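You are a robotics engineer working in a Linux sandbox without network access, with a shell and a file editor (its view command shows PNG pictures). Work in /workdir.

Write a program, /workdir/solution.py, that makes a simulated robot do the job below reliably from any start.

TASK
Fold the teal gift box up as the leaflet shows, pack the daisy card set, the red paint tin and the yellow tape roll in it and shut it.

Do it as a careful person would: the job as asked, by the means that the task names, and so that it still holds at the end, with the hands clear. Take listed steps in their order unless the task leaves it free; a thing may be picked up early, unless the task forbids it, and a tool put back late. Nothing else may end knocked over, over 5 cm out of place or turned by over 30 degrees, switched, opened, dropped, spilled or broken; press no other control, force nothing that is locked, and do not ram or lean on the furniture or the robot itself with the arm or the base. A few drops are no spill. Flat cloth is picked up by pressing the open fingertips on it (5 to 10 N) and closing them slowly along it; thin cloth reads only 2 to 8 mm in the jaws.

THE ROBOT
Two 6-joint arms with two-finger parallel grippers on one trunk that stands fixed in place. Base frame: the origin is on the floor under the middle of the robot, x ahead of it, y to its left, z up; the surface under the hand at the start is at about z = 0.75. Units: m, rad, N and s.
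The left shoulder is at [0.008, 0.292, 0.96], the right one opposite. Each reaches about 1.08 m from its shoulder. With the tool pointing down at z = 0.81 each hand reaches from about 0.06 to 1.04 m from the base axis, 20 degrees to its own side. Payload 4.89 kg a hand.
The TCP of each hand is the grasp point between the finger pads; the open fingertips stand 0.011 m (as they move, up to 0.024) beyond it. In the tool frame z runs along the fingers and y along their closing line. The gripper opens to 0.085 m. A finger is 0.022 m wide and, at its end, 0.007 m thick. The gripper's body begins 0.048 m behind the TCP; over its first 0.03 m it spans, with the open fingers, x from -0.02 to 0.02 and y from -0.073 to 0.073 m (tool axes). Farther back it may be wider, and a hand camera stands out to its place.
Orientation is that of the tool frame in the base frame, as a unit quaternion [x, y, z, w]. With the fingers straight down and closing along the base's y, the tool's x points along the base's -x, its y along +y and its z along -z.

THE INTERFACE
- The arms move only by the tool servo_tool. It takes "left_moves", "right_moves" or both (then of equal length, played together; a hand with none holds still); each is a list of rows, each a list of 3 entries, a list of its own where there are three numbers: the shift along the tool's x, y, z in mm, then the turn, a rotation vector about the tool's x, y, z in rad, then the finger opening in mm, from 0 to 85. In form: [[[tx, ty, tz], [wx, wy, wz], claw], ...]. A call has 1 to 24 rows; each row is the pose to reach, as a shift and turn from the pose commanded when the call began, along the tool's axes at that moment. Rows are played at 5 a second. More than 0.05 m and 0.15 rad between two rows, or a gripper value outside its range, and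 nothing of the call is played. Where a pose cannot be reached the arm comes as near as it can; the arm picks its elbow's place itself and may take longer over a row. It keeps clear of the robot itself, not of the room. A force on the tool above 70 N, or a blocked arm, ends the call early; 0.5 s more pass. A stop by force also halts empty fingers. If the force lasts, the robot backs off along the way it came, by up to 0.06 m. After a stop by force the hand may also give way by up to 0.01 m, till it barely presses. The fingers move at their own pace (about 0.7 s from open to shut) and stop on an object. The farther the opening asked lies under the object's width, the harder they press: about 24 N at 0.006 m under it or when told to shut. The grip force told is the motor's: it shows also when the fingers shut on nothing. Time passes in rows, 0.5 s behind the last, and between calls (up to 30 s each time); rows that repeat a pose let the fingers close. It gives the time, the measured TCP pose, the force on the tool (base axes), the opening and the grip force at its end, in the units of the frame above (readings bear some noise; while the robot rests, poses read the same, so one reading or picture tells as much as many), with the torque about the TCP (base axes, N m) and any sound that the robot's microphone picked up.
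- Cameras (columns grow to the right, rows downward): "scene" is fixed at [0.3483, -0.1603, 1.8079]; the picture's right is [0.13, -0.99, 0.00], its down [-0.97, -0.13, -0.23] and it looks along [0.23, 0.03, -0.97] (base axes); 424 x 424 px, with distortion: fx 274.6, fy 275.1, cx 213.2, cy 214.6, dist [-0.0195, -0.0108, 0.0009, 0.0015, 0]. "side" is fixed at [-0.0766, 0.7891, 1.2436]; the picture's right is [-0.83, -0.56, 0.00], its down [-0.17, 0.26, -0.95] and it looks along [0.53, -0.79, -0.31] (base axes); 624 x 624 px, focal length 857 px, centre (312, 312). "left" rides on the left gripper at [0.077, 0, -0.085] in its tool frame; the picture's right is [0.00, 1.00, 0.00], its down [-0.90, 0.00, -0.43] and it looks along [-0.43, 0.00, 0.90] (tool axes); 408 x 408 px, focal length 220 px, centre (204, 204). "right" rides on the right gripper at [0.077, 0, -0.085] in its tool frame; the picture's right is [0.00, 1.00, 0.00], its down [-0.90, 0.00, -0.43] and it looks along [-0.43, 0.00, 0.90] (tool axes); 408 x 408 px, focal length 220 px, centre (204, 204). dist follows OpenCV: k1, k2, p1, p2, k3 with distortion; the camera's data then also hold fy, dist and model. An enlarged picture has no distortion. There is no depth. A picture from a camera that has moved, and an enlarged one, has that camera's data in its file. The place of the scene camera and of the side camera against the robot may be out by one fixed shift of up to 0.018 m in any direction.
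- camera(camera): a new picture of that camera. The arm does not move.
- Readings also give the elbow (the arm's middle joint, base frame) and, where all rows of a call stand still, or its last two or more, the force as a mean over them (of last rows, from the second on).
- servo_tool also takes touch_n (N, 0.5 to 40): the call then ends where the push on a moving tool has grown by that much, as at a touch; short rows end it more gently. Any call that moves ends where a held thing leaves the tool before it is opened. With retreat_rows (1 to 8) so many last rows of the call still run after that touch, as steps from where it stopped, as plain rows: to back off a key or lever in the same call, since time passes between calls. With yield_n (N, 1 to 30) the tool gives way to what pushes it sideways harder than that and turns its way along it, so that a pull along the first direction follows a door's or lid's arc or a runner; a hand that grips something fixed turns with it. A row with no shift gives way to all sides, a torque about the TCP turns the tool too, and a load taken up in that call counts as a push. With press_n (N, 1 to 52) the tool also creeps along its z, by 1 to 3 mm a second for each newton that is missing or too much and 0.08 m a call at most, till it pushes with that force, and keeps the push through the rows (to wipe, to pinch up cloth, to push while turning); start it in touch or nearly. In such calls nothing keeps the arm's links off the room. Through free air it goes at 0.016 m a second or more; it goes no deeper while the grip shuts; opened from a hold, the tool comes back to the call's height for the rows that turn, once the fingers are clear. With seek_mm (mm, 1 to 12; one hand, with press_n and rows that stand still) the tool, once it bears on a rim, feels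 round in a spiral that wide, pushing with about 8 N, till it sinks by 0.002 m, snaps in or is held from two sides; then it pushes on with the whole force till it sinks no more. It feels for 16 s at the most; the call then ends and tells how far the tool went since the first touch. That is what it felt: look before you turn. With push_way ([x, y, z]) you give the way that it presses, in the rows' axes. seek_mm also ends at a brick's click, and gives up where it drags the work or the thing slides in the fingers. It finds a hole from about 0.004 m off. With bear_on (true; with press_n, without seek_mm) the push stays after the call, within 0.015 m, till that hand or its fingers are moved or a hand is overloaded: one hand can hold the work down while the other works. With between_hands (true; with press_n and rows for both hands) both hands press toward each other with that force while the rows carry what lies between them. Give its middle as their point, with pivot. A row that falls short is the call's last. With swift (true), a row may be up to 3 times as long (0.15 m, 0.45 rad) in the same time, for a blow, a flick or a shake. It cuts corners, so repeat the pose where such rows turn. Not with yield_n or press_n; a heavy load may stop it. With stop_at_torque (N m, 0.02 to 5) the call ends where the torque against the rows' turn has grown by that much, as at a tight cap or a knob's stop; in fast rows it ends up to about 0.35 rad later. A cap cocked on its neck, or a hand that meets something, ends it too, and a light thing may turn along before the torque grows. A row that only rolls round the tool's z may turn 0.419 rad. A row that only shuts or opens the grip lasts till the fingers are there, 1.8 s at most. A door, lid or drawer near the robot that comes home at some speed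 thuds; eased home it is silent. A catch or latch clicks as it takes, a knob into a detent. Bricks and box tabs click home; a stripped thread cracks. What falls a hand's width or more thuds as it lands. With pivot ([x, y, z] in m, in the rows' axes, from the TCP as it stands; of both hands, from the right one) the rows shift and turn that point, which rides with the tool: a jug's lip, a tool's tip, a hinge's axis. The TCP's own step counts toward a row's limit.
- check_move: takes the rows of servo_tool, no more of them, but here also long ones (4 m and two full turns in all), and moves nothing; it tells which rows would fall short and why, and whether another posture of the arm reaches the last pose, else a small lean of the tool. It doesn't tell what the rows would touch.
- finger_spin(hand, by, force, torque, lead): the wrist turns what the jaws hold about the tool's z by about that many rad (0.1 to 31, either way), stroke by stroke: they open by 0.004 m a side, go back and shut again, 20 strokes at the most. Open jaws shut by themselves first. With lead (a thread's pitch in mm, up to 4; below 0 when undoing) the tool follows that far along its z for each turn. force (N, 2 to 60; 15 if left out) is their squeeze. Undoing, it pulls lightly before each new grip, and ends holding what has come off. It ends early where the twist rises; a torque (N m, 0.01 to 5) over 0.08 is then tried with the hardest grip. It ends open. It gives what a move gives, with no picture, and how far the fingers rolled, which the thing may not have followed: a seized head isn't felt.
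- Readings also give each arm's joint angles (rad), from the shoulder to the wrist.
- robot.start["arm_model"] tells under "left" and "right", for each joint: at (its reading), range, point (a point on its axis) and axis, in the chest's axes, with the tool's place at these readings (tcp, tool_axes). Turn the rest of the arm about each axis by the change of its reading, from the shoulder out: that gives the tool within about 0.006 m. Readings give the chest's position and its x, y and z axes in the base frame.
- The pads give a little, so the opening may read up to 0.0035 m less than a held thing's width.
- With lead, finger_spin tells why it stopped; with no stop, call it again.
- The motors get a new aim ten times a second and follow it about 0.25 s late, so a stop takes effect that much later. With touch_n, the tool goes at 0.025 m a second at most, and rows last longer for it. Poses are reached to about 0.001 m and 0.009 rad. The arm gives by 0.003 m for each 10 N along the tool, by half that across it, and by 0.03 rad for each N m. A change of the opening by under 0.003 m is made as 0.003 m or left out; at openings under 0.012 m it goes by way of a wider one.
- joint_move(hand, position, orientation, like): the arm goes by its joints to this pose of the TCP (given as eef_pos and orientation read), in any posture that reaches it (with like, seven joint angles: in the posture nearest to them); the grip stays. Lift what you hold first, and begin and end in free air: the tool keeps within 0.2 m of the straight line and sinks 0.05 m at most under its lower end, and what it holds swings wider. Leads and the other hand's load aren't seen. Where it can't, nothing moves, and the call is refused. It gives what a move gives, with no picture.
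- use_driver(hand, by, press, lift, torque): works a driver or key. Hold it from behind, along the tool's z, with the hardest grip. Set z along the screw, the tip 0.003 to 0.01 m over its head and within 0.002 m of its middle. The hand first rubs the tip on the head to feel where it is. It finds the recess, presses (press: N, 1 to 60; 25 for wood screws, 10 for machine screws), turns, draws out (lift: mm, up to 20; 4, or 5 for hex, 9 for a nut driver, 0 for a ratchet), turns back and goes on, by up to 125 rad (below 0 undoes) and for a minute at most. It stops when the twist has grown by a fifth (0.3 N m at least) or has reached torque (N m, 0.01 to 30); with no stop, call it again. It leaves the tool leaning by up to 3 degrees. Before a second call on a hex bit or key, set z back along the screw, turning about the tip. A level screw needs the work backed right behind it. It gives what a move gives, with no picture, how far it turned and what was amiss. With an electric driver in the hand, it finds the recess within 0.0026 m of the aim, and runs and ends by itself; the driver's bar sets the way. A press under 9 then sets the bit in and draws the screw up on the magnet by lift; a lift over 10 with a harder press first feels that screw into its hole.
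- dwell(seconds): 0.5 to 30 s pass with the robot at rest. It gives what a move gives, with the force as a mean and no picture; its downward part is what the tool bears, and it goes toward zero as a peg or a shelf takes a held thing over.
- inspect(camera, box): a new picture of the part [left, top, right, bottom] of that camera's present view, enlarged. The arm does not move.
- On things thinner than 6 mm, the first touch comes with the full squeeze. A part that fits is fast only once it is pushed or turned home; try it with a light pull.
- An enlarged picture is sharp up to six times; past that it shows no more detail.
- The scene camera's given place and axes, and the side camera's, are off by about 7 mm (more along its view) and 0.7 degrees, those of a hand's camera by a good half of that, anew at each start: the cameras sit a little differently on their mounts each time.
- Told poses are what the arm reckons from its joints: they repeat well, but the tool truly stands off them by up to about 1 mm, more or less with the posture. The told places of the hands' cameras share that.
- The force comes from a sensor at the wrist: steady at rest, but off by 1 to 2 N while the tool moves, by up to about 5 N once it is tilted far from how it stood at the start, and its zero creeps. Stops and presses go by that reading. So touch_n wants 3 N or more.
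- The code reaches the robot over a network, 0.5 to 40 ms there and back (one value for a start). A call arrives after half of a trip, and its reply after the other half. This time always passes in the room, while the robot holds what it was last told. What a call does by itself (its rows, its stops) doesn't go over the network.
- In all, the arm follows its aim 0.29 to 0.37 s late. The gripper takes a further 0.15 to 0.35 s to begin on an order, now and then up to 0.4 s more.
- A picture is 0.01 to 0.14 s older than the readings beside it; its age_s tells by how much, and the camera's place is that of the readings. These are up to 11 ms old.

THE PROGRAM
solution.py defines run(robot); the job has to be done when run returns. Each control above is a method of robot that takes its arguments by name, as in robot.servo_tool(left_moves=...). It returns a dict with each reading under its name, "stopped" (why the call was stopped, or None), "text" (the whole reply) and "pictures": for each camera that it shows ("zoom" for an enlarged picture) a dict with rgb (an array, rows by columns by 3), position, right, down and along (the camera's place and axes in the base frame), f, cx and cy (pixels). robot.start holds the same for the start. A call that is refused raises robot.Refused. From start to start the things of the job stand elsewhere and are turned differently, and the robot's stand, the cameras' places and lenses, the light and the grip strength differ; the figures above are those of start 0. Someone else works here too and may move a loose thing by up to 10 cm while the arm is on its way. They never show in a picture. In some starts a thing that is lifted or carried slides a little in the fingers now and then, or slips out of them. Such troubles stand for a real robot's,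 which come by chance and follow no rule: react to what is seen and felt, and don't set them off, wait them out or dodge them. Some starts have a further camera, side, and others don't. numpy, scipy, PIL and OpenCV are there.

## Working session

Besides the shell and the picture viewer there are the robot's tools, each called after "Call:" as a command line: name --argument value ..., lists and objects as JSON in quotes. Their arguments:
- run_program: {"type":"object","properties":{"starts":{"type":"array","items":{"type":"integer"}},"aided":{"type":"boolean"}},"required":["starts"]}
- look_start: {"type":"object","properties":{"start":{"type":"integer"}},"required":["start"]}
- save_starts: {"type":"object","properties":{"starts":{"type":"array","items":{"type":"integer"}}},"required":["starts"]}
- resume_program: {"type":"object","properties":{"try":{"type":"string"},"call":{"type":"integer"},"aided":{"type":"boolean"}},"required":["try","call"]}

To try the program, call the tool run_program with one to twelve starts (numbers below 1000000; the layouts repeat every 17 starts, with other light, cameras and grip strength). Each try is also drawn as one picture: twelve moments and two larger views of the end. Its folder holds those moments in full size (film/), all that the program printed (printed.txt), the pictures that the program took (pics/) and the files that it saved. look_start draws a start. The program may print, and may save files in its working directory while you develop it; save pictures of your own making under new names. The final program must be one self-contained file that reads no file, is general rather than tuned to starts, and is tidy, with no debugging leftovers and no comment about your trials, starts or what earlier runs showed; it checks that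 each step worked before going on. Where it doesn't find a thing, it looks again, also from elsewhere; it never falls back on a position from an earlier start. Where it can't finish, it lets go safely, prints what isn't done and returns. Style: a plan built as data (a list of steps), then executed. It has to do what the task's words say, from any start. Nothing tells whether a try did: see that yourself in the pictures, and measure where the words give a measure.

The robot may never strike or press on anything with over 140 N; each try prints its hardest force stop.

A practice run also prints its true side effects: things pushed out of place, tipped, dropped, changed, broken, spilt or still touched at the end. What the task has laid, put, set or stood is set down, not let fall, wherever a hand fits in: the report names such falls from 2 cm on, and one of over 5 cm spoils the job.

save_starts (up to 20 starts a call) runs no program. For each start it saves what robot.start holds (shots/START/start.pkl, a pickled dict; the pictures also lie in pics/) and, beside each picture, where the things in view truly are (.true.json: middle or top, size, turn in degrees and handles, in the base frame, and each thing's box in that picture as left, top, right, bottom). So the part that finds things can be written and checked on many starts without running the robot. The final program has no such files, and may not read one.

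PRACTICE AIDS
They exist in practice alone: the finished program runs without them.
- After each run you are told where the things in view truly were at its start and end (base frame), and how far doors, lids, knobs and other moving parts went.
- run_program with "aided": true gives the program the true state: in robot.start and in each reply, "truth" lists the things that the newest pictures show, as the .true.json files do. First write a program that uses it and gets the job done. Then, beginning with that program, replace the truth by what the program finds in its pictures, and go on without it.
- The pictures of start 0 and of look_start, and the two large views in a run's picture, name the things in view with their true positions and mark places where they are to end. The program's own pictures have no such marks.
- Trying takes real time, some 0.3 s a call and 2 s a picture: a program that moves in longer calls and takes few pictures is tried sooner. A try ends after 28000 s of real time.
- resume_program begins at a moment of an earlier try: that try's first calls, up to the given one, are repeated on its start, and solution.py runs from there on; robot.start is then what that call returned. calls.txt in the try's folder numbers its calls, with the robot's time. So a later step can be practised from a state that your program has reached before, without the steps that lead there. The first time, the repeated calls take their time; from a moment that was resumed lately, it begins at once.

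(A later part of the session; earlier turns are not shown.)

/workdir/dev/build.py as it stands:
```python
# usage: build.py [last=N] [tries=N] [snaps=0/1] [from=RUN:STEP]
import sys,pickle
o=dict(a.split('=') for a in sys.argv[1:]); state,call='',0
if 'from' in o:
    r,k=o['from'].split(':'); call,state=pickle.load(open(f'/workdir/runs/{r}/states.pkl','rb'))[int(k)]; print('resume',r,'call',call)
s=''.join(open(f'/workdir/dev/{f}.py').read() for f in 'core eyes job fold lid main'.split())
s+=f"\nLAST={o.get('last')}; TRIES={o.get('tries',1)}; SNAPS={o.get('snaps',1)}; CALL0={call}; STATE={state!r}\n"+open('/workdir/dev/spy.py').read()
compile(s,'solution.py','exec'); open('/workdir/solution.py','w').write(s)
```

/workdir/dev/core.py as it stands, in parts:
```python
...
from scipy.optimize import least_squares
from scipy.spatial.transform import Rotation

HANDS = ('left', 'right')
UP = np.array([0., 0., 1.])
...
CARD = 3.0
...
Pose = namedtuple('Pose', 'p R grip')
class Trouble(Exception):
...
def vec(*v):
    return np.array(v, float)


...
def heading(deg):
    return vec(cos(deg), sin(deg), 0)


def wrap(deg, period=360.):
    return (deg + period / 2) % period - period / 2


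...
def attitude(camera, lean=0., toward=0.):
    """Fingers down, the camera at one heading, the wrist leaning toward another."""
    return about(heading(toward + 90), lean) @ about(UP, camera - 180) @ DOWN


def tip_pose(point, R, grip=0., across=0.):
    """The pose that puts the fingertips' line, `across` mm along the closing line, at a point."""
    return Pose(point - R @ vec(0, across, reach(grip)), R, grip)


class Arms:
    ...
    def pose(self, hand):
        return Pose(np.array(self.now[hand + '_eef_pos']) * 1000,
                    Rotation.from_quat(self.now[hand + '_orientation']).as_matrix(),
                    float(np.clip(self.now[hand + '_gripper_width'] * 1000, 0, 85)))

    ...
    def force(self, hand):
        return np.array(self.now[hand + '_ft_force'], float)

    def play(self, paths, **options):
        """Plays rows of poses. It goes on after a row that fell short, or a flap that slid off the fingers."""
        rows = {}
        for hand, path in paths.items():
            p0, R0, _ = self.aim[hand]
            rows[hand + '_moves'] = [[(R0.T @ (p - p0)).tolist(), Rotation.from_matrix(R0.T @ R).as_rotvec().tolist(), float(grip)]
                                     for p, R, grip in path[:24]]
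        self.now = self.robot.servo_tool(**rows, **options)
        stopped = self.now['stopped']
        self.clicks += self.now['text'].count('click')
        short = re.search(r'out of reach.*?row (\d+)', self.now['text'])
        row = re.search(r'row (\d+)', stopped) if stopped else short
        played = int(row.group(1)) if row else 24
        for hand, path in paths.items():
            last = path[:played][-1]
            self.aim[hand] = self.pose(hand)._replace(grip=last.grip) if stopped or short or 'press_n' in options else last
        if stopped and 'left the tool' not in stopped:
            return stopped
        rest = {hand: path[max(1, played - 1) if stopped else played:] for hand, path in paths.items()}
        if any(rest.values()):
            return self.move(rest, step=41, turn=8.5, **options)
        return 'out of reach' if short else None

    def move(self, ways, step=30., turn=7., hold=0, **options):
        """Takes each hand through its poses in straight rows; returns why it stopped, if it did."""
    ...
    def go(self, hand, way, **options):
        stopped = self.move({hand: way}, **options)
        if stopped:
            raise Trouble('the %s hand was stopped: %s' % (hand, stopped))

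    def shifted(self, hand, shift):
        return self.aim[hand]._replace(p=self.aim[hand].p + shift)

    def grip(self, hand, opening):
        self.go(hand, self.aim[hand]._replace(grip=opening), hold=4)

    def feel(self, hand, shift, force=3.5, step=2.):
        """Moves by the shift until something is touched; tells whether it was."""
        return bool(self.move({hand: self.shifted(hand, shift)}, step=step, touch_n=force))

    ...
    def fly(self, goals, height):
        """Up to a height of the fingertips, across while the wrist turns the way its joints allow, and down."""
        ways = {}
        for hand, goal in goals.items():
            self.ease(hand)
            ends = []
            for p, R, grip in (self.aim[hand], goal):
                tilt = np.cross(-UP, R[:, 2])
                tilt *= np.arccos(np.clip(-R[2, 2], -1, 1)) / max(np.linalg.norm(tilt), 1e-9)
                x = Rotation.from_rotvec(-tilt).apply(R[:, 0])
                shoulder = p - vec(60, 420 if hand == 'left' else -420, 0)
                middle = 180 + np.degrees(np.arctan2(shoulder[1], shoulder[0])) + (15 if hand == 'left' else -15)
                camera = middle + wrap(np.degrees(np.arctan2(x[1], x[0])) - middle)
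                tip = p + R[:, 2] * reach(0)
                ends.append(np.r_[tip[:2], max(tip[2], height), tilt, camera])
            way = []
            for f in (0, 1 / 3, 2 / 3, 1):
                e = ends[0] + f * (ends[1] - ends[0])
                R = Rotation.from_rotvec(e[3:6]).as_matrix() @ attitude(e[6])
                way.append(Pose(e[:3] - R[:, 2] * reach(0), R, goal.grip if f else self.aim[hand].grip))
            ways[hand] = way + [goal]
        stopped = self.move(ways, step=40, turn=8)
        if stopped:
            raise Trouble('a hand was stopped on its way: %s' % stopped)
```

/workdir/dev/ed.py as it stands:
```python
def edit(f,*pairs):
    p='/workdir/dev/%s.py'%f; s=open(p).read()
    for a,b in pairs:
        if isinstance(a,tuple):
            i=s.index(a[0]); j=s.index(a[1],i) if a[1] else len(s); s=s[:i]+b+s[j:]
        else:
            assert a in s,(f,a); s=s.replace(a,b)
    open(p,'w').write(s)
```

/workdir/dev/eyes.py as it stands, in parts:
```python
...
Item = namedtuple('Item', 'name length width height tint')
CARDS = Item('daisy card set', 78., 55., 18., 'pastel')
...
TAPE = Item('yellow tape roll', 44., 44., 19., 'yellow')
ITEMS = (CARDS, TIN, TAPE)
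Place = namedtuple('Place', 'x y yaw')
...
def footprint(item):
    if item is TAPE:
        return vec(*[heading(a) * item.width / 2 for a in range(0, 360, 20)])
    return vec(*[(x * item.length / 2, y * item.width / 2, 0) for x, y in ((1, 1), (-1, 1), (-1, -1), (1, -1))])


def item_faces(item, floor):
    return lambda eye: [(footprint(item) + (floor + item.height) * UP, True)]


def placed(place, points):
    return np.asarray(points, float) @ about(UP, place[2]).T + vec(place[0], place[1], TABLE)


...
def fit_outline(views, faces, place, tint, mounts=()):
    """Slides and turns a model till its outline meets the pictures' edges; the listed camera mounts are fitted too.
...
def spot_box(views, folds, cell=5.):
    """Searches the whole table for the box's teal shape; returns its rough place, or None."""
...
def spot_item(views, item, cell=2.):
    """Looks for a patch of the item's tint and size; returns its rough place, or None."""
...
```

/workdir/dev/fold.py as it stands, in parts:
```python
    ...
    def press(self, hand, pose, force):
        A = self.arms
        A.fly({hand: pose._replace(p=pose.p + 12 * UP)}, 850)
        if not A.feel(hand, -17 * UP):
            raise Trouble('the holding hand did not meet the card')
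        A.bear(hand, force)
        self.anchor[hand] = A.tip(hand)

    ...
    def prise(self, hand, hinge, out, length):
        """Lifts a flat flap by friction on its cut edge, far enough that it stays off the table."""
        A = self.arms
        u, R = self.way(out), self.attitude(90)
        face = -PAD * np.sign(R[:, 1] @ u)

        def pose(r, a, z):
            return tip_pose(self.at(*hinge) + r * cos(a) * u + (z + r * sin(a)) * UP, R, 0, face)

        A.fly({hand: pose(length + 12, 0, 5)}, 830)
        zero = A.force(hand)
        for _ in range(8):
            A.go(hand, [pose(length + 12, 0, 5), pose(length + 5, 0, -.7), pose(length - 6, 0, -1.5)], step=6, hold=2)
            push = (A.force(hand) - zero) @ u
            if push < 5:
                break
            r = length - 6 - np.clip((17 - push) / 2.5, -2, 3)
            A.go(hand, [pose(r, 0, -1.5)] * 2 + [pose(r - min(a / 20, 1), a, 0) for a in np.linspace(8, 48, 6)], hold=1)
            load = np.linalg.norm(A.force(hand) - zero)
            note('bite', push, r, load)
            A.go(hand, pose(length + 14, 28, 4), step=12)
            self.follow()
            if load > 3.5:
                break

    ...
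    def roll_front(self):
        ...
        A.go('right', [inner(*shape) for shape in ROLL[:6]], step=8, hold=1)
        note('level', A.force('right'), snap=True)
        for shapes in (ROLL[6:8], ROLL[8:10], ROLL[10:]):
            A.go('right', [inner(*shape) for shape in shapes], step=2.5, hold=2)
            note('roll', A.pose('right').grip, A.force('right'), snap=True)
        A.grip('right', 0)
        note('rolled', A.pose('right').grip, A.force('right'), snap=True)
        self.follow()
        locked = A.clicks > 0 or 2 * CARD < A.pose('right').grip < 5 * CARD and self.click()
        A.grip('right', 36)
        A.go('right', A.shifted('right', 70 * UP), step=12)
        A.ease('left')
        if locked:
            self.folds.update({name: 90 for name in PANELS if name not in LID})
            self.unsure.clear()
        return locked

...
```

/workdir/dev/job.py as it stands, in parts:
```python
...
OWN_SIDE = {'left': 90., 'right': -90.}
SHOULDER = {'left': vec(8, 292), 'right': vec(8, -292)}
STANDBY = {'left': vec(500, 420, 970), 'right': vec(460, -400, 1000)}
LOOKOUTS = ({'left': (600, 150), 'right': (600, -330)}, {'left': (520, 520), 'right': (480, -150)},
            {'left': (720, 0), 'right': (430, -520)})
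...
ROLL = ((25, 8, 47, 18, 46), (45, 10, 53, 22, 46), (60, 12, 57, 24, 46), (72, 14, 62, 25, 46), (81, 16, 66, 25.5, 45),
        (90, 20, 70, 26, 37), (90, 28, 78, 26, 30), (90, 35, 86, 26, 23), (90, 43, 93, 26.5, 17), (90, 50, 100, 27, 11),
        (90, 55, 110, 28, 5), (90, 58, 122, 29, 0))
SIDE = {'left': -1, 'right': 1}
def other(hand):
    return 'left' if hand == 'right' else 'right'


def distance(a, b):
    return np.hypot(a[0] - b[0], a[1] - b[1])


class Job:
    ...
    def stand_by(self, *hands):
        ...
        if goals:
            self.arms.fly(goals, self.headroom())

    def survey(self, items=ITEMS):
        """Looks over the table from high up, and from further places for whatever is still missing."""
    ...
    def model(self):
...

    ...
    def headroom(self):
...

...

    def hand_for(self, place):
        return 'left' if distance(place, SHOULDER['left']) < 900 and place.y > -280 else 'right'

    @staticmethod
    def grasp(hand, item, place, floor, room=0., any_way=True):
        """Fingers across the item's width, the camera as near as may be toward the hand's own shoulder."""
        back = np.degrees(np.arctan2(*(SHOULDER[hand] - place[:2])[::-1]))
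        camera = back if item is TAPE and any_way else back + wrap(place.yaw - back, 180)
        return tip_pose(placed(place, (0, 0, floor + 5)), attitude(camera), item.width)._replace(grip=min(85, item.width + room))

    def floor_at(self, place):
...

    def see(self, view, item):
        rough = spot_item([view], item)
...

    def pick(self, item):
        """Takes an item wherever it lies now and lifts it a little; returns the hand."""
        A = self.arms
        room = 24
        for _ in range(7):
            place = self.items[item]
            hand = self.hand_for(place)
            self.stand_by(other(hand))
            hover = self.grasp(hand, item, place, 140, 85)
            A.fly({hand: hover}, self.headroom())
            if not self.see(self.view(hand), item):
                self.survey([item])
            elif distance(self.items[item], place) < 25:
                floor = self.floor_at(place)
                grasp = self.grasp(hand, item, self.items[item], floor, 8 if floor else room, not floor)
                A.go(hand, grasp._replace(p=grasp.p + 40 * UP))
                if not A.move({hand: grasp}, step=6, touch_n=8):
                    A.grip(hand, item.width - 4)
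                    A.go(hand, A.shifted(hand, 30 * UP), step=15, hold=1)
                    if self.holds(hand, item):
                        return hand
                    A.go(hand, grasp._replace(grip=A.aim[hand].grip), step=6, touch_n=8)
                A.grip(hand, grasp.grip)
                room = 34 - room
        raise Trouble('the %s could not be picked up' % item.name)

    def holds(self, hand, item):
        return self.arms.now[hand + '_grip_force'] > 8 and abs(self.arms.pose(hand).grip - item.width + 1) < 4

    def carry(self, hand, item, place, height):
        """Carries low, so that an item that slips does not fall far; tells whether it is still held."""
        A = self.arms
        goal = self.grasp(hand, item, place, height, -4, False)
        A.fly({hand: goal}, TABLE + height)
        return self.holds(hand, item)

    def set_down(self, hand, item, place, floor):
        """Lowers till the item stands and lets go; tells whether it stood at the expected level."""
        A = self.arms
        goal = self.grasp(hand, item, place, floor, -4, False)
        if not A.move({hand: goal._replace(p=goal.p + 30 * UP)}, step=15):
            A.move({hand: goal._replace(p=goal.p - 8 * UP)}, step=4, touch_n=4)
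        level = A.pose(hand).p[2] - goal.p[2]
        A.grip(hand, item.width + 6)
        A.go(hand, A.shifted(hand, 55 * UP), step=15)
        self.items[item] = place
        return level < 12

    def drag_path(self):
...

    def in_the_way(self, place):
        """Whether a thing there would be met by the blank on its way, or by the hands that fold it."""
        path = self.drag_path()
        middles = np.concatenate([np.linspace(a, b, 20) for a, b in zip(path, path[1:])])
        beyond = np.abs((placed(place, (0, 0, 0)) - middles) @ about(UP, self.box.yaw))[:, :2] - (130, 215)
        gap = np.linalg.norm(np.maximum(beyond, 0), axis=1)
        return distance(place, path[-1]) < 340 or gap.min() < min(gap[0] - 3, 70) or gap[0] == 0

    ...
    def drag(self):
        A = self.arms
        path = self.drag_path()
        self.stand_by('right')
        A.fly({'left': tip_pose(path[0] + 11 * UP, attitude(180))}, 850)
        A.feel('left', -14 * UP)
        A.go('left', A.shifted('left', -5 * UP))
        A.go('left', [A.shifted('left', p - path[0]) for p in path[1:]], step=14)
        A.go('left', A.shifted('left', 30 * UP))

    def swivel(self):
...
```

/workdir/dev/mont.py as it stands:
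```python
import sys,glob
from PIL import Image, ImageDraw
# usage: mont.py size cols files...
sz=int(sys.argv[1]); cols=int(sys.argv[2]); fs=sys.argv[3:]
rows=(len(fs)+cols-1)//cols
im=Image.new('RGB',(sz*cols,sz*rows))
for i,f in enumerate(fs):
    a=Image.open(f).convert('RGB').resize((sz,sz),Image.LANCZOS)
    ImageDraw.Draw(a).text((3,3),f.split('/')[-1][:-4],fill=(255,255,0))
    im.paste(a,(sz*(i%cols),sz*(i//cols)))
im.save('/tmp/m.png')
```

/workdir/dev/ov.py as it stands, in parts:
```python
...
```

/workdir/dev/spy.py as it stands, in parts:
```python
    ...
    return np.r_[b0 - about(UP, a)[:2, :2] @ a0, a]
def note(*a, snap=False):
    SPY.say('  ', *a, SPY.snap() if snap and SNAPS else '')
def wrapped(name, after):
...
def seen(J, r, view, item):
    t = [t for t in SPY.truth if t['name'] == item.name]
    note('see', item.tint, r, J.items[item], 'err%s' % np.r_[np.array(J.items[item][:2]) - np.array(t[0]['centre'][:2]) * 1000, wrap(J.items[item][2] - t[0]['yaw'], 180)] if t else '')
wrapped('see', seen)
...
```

```bash
cd /workdir
python3 - <<'E'
import sys; sys.path.insert(0,'dev')
from ed import edit
edit('core',("def play(self, paths, **options):","def play(self, paths, patience=8, **options):"),
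 ("""        if any(rest.values()):
            return self.move(rest, step=41, turn=8.5, **options)
        return 'out of reach' if short else None
""","""        if any(rest.values()) and patience:
            return self.move(rest, step=41, turn=8.5, patience=patience - bool(row), **options)
        return 'out of reach' if short else None if patience else stopped
"""),
 ("""        stopped = self.move(ways, step=40, turn=8)
        if stopped:
            raise Trouble('a hand was stopped on its way: %s' % stopped)
""","""        stopped = self.move(ways, step=40, turn=8, hold=2)
        if stopped:
            raise Trouble('a hand was stopped on its way: %s' % stopped)
        for hand in goals:
            off = self.pose(hand).p - self.aim[hand].p
            note('drift', hand, off, np.degrees(Rotation.from_matrix(self.pose(hand).R @ self.aim[hand].R.T).as_rotvec()), quiet=True)
            if np.linalg.norm(off) > 1.5:
                self.aim[hand] = self.pose(hand)._replace(grip=self.aim[hand].grip)
                self.go(hand, goals[hand])
"""))
edit('spy',("def note(*a, snap=False):\n","def note(*a, snap=False, quiet=False):\n    if quiet: SPY.log.write('# ' + ' '.join(map(str, a)) + '\\n'); return\n"))
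edit('fold',("""            A.go(hand, [pose(length + 12, 0, 5), pose(length + 5, 0, -.7), pose(length - 6, 0, -1.5)], step=6, hold=2)
            push = (A.force(hand) - zero) @ u
            if push < 5:
                break
""","""            A.go(hand, [pose(length + 12, 0, 5)] + [pose(length + 8, 0, -1.5)] * 3 + [pose(length - 6, 0, -1.5)], step=6, hold=2)
            push = (A.force(hand) - zero) @ u
"""),
 ("A.pose('right').grip < 5 * CARD and","A.pose('right').grip < 7 * CARD and"))
edit('job',("""(90, 28, 78, 26, 30), (90, 35, 86, 26, 23), (90, 43, 93, 26.5, 17), (90, 50, 100, 27, 11),
        (90, 55, 110, 28, 5), (90, 58, 122, 29, 0))""","""(90, 28, 78, 26.5, 30), (90, 35, 86, 28, 23), (90, 43, 93, 30, 17), (90, 50, 100, 32, 11),
        (90, 55, 110, 33, 5), (90, 58, 122, 33, 0))"""),
 ("'right': vec(460, -400, 1000)","'right': vec(440, -450, 1000)"),
 ("""        self.stand_by('right')
        A.fly({'left': tip_pose(path[0] + 11 * UP, attitude(180))}, 850)
        A.feel('left', -14 * UP)
        A.go('left', A.shifted('left', -5 * UP))
        A.go('left', [A.shifted('left', p - path[0]) for p in path[1:]], step=14)
        A.go('left', A.shifted('left', 30 * UP))
""","""        self.slide('left' if path[0][1] > -150 else 'right', path, CARD, 5)
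"""),
 ("""        A = self.arms
        path = self.drag_path()
        self.slide""","""        path = self.drag_path()
        self.slide"""),
 ("    def hand_for(",'''    def slide(self, hand, path, height, press):
        """Slides a thing of this height along a path on the table, under one fingertip."""
        A = self.arms
        self.stand_by(other(hand))
        A.fly({hand: tip_pose(path[0] + (height + 8) * UP, attitude(180))}, self.headroom())
        A.feel(hand, -14 * UP)
        A.go(hand, A.shifted(hand, -press * UP))
        A.go(hand, [A.shifted(hand, p - path[0]) for p in path[1:]], step=14)
        A.go(hand, A.shifted(hand, 30 * UP))

    def hand_for('''),
 (("    def pick(","    def holds("),'''    def neighbours(self, item):
        """Points along the outlines of the other items and of the tray."""
        things = [(i, place) for i, place in self.items.items() if i is not item] + [(TRAY, self.box)] * bool(self.folds)
        return np.concatenate([placed(place, rim(thing)) for thing, place in things])

    def free_grasp(self, hand, item):
        """The roomiest grasp whose fingers come down clear of everything else, or None."""
        place, neighbours = self.items[item], self.neighbours(item)
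        for room in (22, 14, 8):
            for turn in (0, 30, -30, 60, -60, 90) if item is TAPE else (0,):
                grasp = self.grasp(hand, item, place, self.floor_at(place), room, turn)
                across, beyond = np.abs((neighbours - grasp.p) @ grasp.R)[:, :2].T - [[0], [grasp.grip / 2]]
                if not ((across < 13) & (-3 < beyond) & (beyond < 13)).any():
                    return grasp

    def free(self, hand, item):
        """Slides an item away from what hems it in."""
        place, neighbours = self.items[item], self.neighbours(item)
        gap = lambda shift: cdist(placed(place, rim(item)) + shift, neighbours).min()
        way = max((heading(a) for a in range(0, 360, 20)), key=lambda way: gap(40 * way) + 3 * gap(8 * way))
        start = placed(place, (0, 0, 0)) + way * 18 * (item is TAPE)
        self.slide(hand, [start, start + 40 * way], self.floor_at(place) + item.height, 2)
        self.items[item] = Place(*(place[:2] + 40 * way[:2]), place.yaw)

    def pick(self, item):
        """Takes an item wherever it lies now and lifts it a little; returns the hand."""
        A = self.arms
        for _ in range(7):
            place = self.items[item]
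            hand = self.hand_for(place)
            self.stand_by(other(hand))
            A.fly({hand: self.grasp(hand, item, place, 140, 85, 0)}, self.headroom())
            view = self.view(hand)
            if item not in [i for i in ITEMS if self.see(view, i)]:
                self.survey([item])
            elif distance(self.items[item], place) < 25:
                grasp = self.free_grasp(hand, item)
                if grasp is None:
                    self.free(hand, item)
                    continue
                A.go(hand, grasp._replace(p=grasp.p + 40 * UP))
                if not A.move({hand: grasp}, step=6, touch_n=6):
                    A.grip(hand, item.width - 4)
                    A.go(hand, A.shifted(hand, 30 * UP), step=15, hold=1)
                    if self.holds(hand, item):
                        return hand
                    A.move({hand: grasp._replace(grip=A.aim[hand].grip)}, step=6, touch_n=6)
                A.grip(hand, grasp.grip)
        raise Trouble('the %s could not be picked up' % item.name)

'''),
 ("room=0., any_way=True):","room=-4., turn=None):"),
 ('''"""Fingers across the item's width, the camera as near as may be toward the hand's own shoulder."""''','''"""Fingers across the item's width, the camera toward the hand's own shoulder; the roll allows any turn from that."""'''),
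 ("camera = back if item is TAPE and any_way else back + wrap(place.yaw - back, 180)","camera = back + (turn if item is TAPE and turn is not None else wrap(place.yaw - back, 180))"),
 ("height, -4, False)","height)"),("floor, -4, False)","floor)"))
edit('core',("from scipy.spatial.transform","from scipy.spatial.distance import cdist\nfrom scipy.spatial.transform"))
edit('eyes',("ITEMS = (CARDS","TRAY = Item('tray', 186., 141., 40., 'teal')\nITEMS = (CARDS"),
 ("def item_faces(","""def rim(item):
    corners = footprint(item)
    return np.linspace(corners, np.roll(corners, 1, 0), 24).reshape(-1, 3)


def item_faces("""))
edit('spy',("    note('see', item.tint, r,","    if r and t: note('see', item.tint, r,"))
E
python3 dev/build.py tries=2
```

```text
(no output)
```

```bash
cd /workdir; python3 - <<'E'
import sys; sys.path.insert(0,'dev')
from ed import edit
edit('job',(("    def survey(","    def model("),'''    def survey(self, items=ITEMS, box=True):
        """Looks over the table from high up, and from further places for whatever is still missing."""
        views = []
        for lookout in LOOKOUTS:
            self.arms.fly({h: Pose(vec(*lookout[h], 1200), attitude(OWN_SIDE[h]), 85) for h in HANDS}, self.headroom() + 60)
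            views += [self.view(h) for h in HANDS]
            found = {item.name: spot_item(views, item) for item in items}
            if box:
                found['box'] = spot_box(views, self.folds)
            if all(found.values()):
                self.items.update({item: found[item.name] for item in items})
                if box:
                    self.box = fit_outline(views, self.model(), found['box'], 'teal')[0]
                return
        raise Trouble('not seen anywhere: the ' + ', the '.join(name for name in found if not found[name]))

'''),("self.survey([item])","self.survey([item], box=False)"))
E
python3 dev/build.py tries=1 from=046_start10:18
```

```text
resume 046_start10 call 290
```

Call:
resume_program --try "046_start10" --call 290 --aided true

```text
start 10: the program ran to its end; ended at 761 s after 106 calls; force stops 0; side effects: none; picture: runs/047_start10/film.png
truly, at the start (base frame, m): teal gift box middle [0.706, -0.097, 0.751], turned -89.0 degrees; daisy card set middle [0.547, 0.098, 0.759], turned -27.0 degrees; teal gift box inside top [0.708, -0.097, 0.753], turned -89.0 degrees; red paint tin middle [0.66, 0.072, 0.76], turned 7.0 degrees; yellow tape roll middle [0.475, -0.239, 0.759], turned 15.0 degrees; leaflet middle [0.878, -0.499, 0.883], turned -102.0 degrees; teal gift box left front ear middle [0.615, 0.011, 0.751], turned to 0.0 degrees (shut 90.0, open 0.0); teal gift box right side middle [0.709, -0.208, 0.751], turned to 0.0 degrees (shut 90.0, open 0.0); teal gift box right front ear middle [0.62, -0.209, 0.751], turned to 0.0 degrees (shut 90.0, open 0.0); teal gift box left side middle [0.704, 0.014, 0.751], turned to 0.0 degrees (shut 90.0, open 0.0); teal gift box right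 back ear middle [0.797, -0.205, 0.751], turned to 0.0 degrees (shut 90.0, open 0.0); teal gift box inner wall middle [0.574, -0.1, 0.751], turned to 0.0 degrees (shut 90.0, open 0.0); teal gift box wall top middle [0.596, -0.1, 0.751], turned to -0.0 degrees (shut 90.0, open 0.0); teal gift box front wall middle [0.618, -0.099, 0.751], turned to -0.0 degrees (shut 90.0, open 0.0); teal gift box left back ear middle [0.791, 0.015, 0.751], turned to 0.0 degrees (shut 90.0, open 0.0); teal gift box right lid wing middle [0.883, -0.194, 0.751], turned to 0.0 degrees (shut 90.0, open 0.0)
truly, at the end (base frame, m): teal gift box middle [0.556, 0.034, 0.751], turned -2.0 degrees; daisy card set middle [0.515, 0.038, 0.762], turned -93.0 degrees; teal gift box inside top [0.556, 0.036, 0.753], turned -2.0 degrees; red paint tin middle [0.592, 0.059, 0.763], turned -3.0 degrees; teal gift box left back ear middle [0.489, 0.103, 0.77], turned to 89.2 degrees (shut 90.0, open 0.0); teal gift box back wall middle [0.559, 0.104, 0.771], turned to 86.8 degrees (shut 90.0, open 0.0); teal gift box right back ear middle [0.629, 0.097, 0.771], turned to 89.2 degrees (shut 90.0, open 0.0); teal gift box lid middle [0.556, 0.041, 0.788], turned to 94.3 degrees (shut 90.0, open 0.0); teal gift box left lid wing middle [0.472, 0.042, 0.774], turned to 100.6 degrees (shut 90.0, open 0.0); teal gift box left side middle [0.464, 0.038, 0.771], turned to 89.7 degrees (shut 90.0, open 0.0)
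truly, parts that move: teal gift box left front ear turns from 90 (shut) to 0 (open) degrees: 0 at the start, -78.9 to 153.4 on the way, 89.5 at the end; teal gift box right side turns from 90 (shut) to 0 (open) degrees: 0 at the start, 0 to 160.7 on the way, 89.1 at the end; teal gift box right front ear turns from 90 (shut) to 0 (open) degrees: 0 at the start, -78.3 to 154.9 on the way, 89.5 at the end; teal gift box left side turns from 90 (shut) to 0 (open) degrees: 0 at the start, 0 to 161.5 on the way, 89.7 at the end; teal gift box right back ear turns from 90 (shut) to 0 (open) degrees: 0 at the start, -78.3 to 153.3 on the way, 89.2 at the end; teal gift box inner wall turns from 90 (shut) to 0 (open) degrees: 0 at the start, 0 to 129.8 on the way, 87.9 at the end; teal gift box wall top turns from 90 (shut) to 0 (open) degrees: -0 at the start, -0 to 95.2 on the way, 91.1 at the end; teal gift box front wall turns from 90 (shut) to 0 (open) degrees: -0 at the start, -0 to 90.8 on the way, 89.2 at the end
```

```bash
cd /workdir; cat runs/047_start10/notes.txt | cut -c1-170 | sed -E 's/(LBE|LFE|RBE|RFE|LS|RS|FW|IW|WT)=[-0-9]+ //g'; grep '^#' runs/047_start10/log.txt | cut -c3-60 | head -14 | paste - -; ls runs/047_start10/pics | grep png | tail -9 | tr '\n' ' '; python3 dev/mont.py 440 3 $(ls runs/047_start10/pics/*zoom.png | tail -9)
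```

```text
[290 0s] STEP 18 pack the daisy card set
[297 584s]    see pastel True [433.8 470.3  -0.5] err[-0.2  0.3 -0.5] 
[297 584s]    see red True [432.3 574.   -0.1] err[-0.7 -1.  -0.1] 
[297 584s]    see yellow True [433.7 674.1  75.9] err[-0.3  0.1 12.9] 
[303 594s]    see pastel True [467.1 514.9  -0.5] err[ 0.1 -0.1 -0.5] 
[303 594s]    see red True [432.  574.1   0.2] err[-1.  -0.9  0.2] 
[303 594s]    see yellow True [433.5 674.1  21.5] err[ -0.5   0.1 -41.5] 
[306 597s]    see pastel True [467.1 514.7  -0.4] err[ 0.1 -0.3 -0.4] 
[306 597s]    see red True [432.7 574.    0.1] err[-0.3 -1.   0.1] 
[306 597s]    see yellow True [433.5 673.9 -89.7] err[-0.5 -0.1 27.3] 
[314 607s]    see pastel True [475.1 475.9  -0.4] err[ 0.1 -0.1 -0.4] 
[314 607s]    see red True [433.1 573.9  -0. ] err[ 0.1 -1.1 -0. ] 
[314 607s]    see yellow True [431.4 660.1  41.7] err[ -2.6 -13.9 -21.3] 
[327 633s]    share left 79 
[327 633s]    located [558.1  36.1  -2.5] BW=39 LF=48 LLW=102 RLW=102 err[ 0.4 -0.9  0.1] 
[327 633s]    see pastel True [517.3  40.4  87.4] err[-0.7 -0.6  0.4] 
[327 633s] STEP 19 pack the red paint tin
[331 639s]    see red True [432.1 574.9  -0. ] err[-0.9 -0.1 -0. ] 
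[331 639s]    see yellow True [433.3 673.9  45.1] err[ -0.7  -0.1 -17.9] 
[344 665s]    share left 77 
[344 665s]    located [557.9  35.5  -2.5] BW=39 LF=48 LLW=102 RLW=102 err[ 0.1 -1.4  0. ] 
[344 665s]    see red True [593.2  60.9  -2.6] err[-0.8 -0.1  0.4] 
[344 665s] STEP 20 pack the yellow tape roll
[348 672s]    see yellow True [432.7 674.3  45. ] err[ -1.3   0.3 -18. ] 
[362 701s]    share left 76 
[362 701s]    located [558.   35.9  -2.5] BW=39 LF=48 LLW=102 RLW=102 err[ 0.2 -1.1  0. ] 
[362 701s]    see yellow True [594.6   5.9 -90. ] err[ -0.4  -0.1 -18. ] 
[362 701s] STEP 21 shut the lid
[365 704s]    share left 75 
[365 704s]    located [557.9  35.9  -2.5] BW=39 LF=48 LLW=102 RLW=102 err[ 0.2 -1.1  0. ] 
[379 731s]    162 [0.6 0.5 0.8] BW=91 L=66 LF=48 LLW=102 RLW=101 err[1.2 7.8 0.4]
[382 735s]    tucked [ 1.2  6.6 -1.4] [-0.1 -9.5  1.2] BW=88 L=75 LF=100 RLW=101 err[ 0.9  2.8 -0. ]
[384 739s]    172 [1.3 6.6 5.9] [-1.6 -7.  10.9] BW=87 L=81 LF=102 RLW=101 err[ 0.9  3.8 -0. ]
[386 743s]    TEXT stopped in row 4 (left hand): the held thing left the tool; the commanded pose is now the measured one
[388 744s]    home [ 1.9 -1.9  3.3] [ 1.5 13.5 39.7] BW=87 L=94 LF=85 LLW=101 RLW=101 err[ 0.9  4.8 -0. ]
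[394 757s]    share left 70 
[394 757s]    located [555.6  32.7  -2.4] BW=87 L=94 LF=85 LLW=101 RLW=100 err[-0.1 -1.2  0.1] 
[396 761s]    end BW=87 L=94 LLW=101 err[-0.1 -1.2  0.2]
drift right [ 1.9 -0.1  0.7] [0.  0.  0.2]	drift left [0.9 0.2 0.5] [-0.   0.3  0.1]
drift left [ 0.1  0.8 -0.2] [-0.2 -0.2  0.1]	drift left [0.1 0.5 0.1] [-0.2 -0.2  0.1]
drift left [-0.2  0.2 -0.1] [-0.3  0.   0. ]	drift left [-0.1 -0.3 -0.6] [-0.  -0.2  0.1]
drift left [-1.   0.1 -0.9] [-0.  -0.3  0. ]	drift left [-0.2 -0.4 -0.4] [ 0.2 -0.2  0. ]
drift left [ 0.4  0.8 -0.1] [-0.   0.2 -0.2]	drift left [ 1.3  0.9 -0.7] [-0.1  0.1  0. ]
drift left [-1.3 -0.4  0.1] [-0.1 -0.1 -0.1]	drift left [-1.1 -0.6 -0.2] [-0.3  0.  -0.3]
drift left [-0.1 -0.8  0.4] [ 0.  -0.2  0.2]	drift left [-0.9 -0.8  2.6] [ 0.  -0.1  0. ]
411_zoom.png 414_zoom.png 428_side.png 429_zoom.png 432_zoom.png 434_zoom.png 438_zoom.png 445_zoom.png 447_zoom.png 
```

View /tmp/m.png

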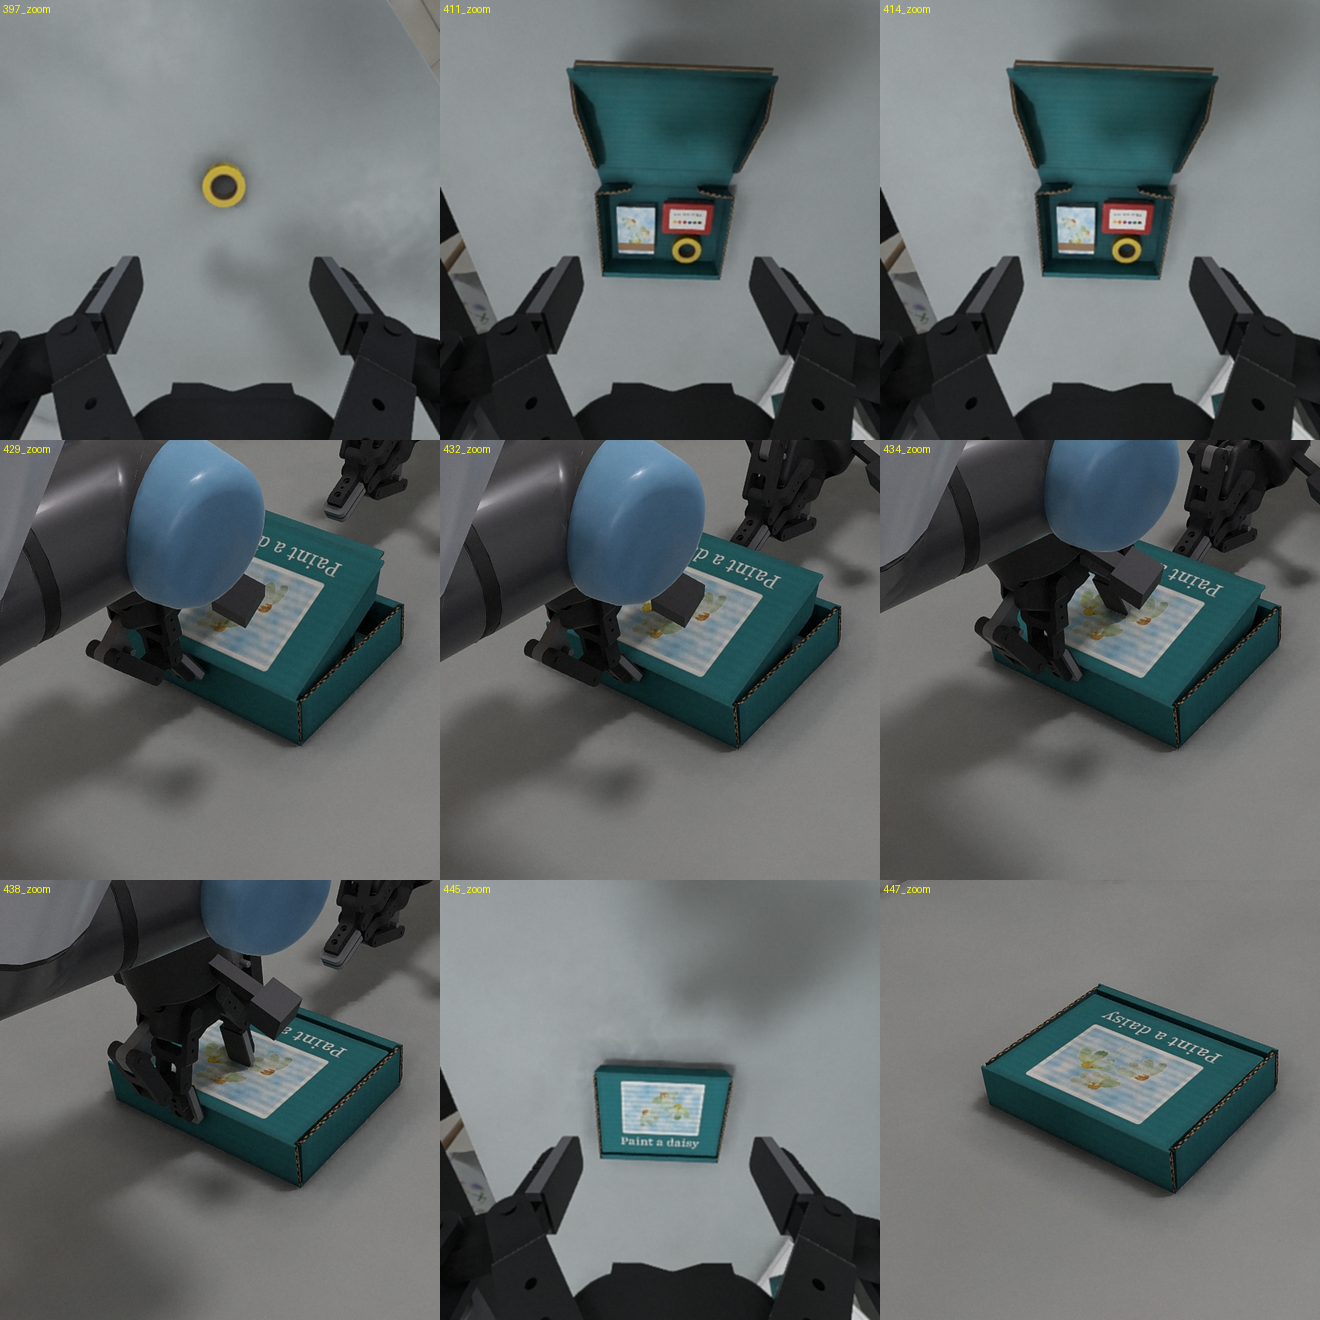

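```bash
cd /workdir; wc -l dev/*.py; cat dev/build.py
```

```text
     8 dev/build.py
   186 dev/core.py
    47 dev/dbg.py
    46 dev/dry.py
     7 dev/dry2.py
    30 dev/e1.py
     9 dev/e10.py
    12 dev/e11.py
    14 dev/e12.py
    24 dev/e13.py
     6 dev/e14.py
    14 dev/e15.py
    13 dev/e16.py
    15 dev/e17.py
    24 dev/e18.py
    10 dev/e19.py
    26 dev/e2.py
     9 dev/e20.py
    16 dev/e21.py
    18 dev/e22.py
    10 dev/e23.py
     9 dev/e24.py
    18 dev/e25.py
    10 dev/e26.py
    18 dev/e27.py
    29 dev/e3.py
    25 dev/e4.py
    38 dev/e5.py
    37 dev/e6.py
    38 dev/e7.py
    15 dev/e8.py
    28 dev/e9.py
     8 dev/ed.py
   225 dev/eyes.py
   191 dev/fold.py
    31 dev/geo.py
   320 dev/job.py
    23 dev/lay.py
    98 dev/lib.py
   118 dev/lid.py
    58 dev/main.py
    11 dev/mont.py
    14 dev/ov.py
    21 dev/rect.py
    90 dev/spy.py
    16 dev/t1.py
    25 dev/t2.py
    19 dev/t3.py
  2077 total
# usage: build.py [last=N] [tries=N] [snaps=0/1] [from=RUN:STEP]
import sys,pickle
o=dict(a.split('=') for a in sys.argv[1:]); state,call='',0
if 'from' in o:
    r,k=o['from'].split(':'); call,state=pickle.load(open(f'/workdir/runs/{r}/states.pkl','rb'))[int(k)]; print('resume',r,'call',call)
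s=''.join(open(f'/workdir/dev/{f}.py').read() for f in 'core eyes job fold lid main'.split())
s+=f"\nLAST={o.get('last')}; TRIES={o.get('tries',1)}; SNAPS={o.get('snaps',1)}; CALL0={call}; STATE={state!r}\n"+open('/workdir/dev/spy.py').read()
compile(s,'solution.py','exec'); open('/workdir/solution.py','w').write(s)
```

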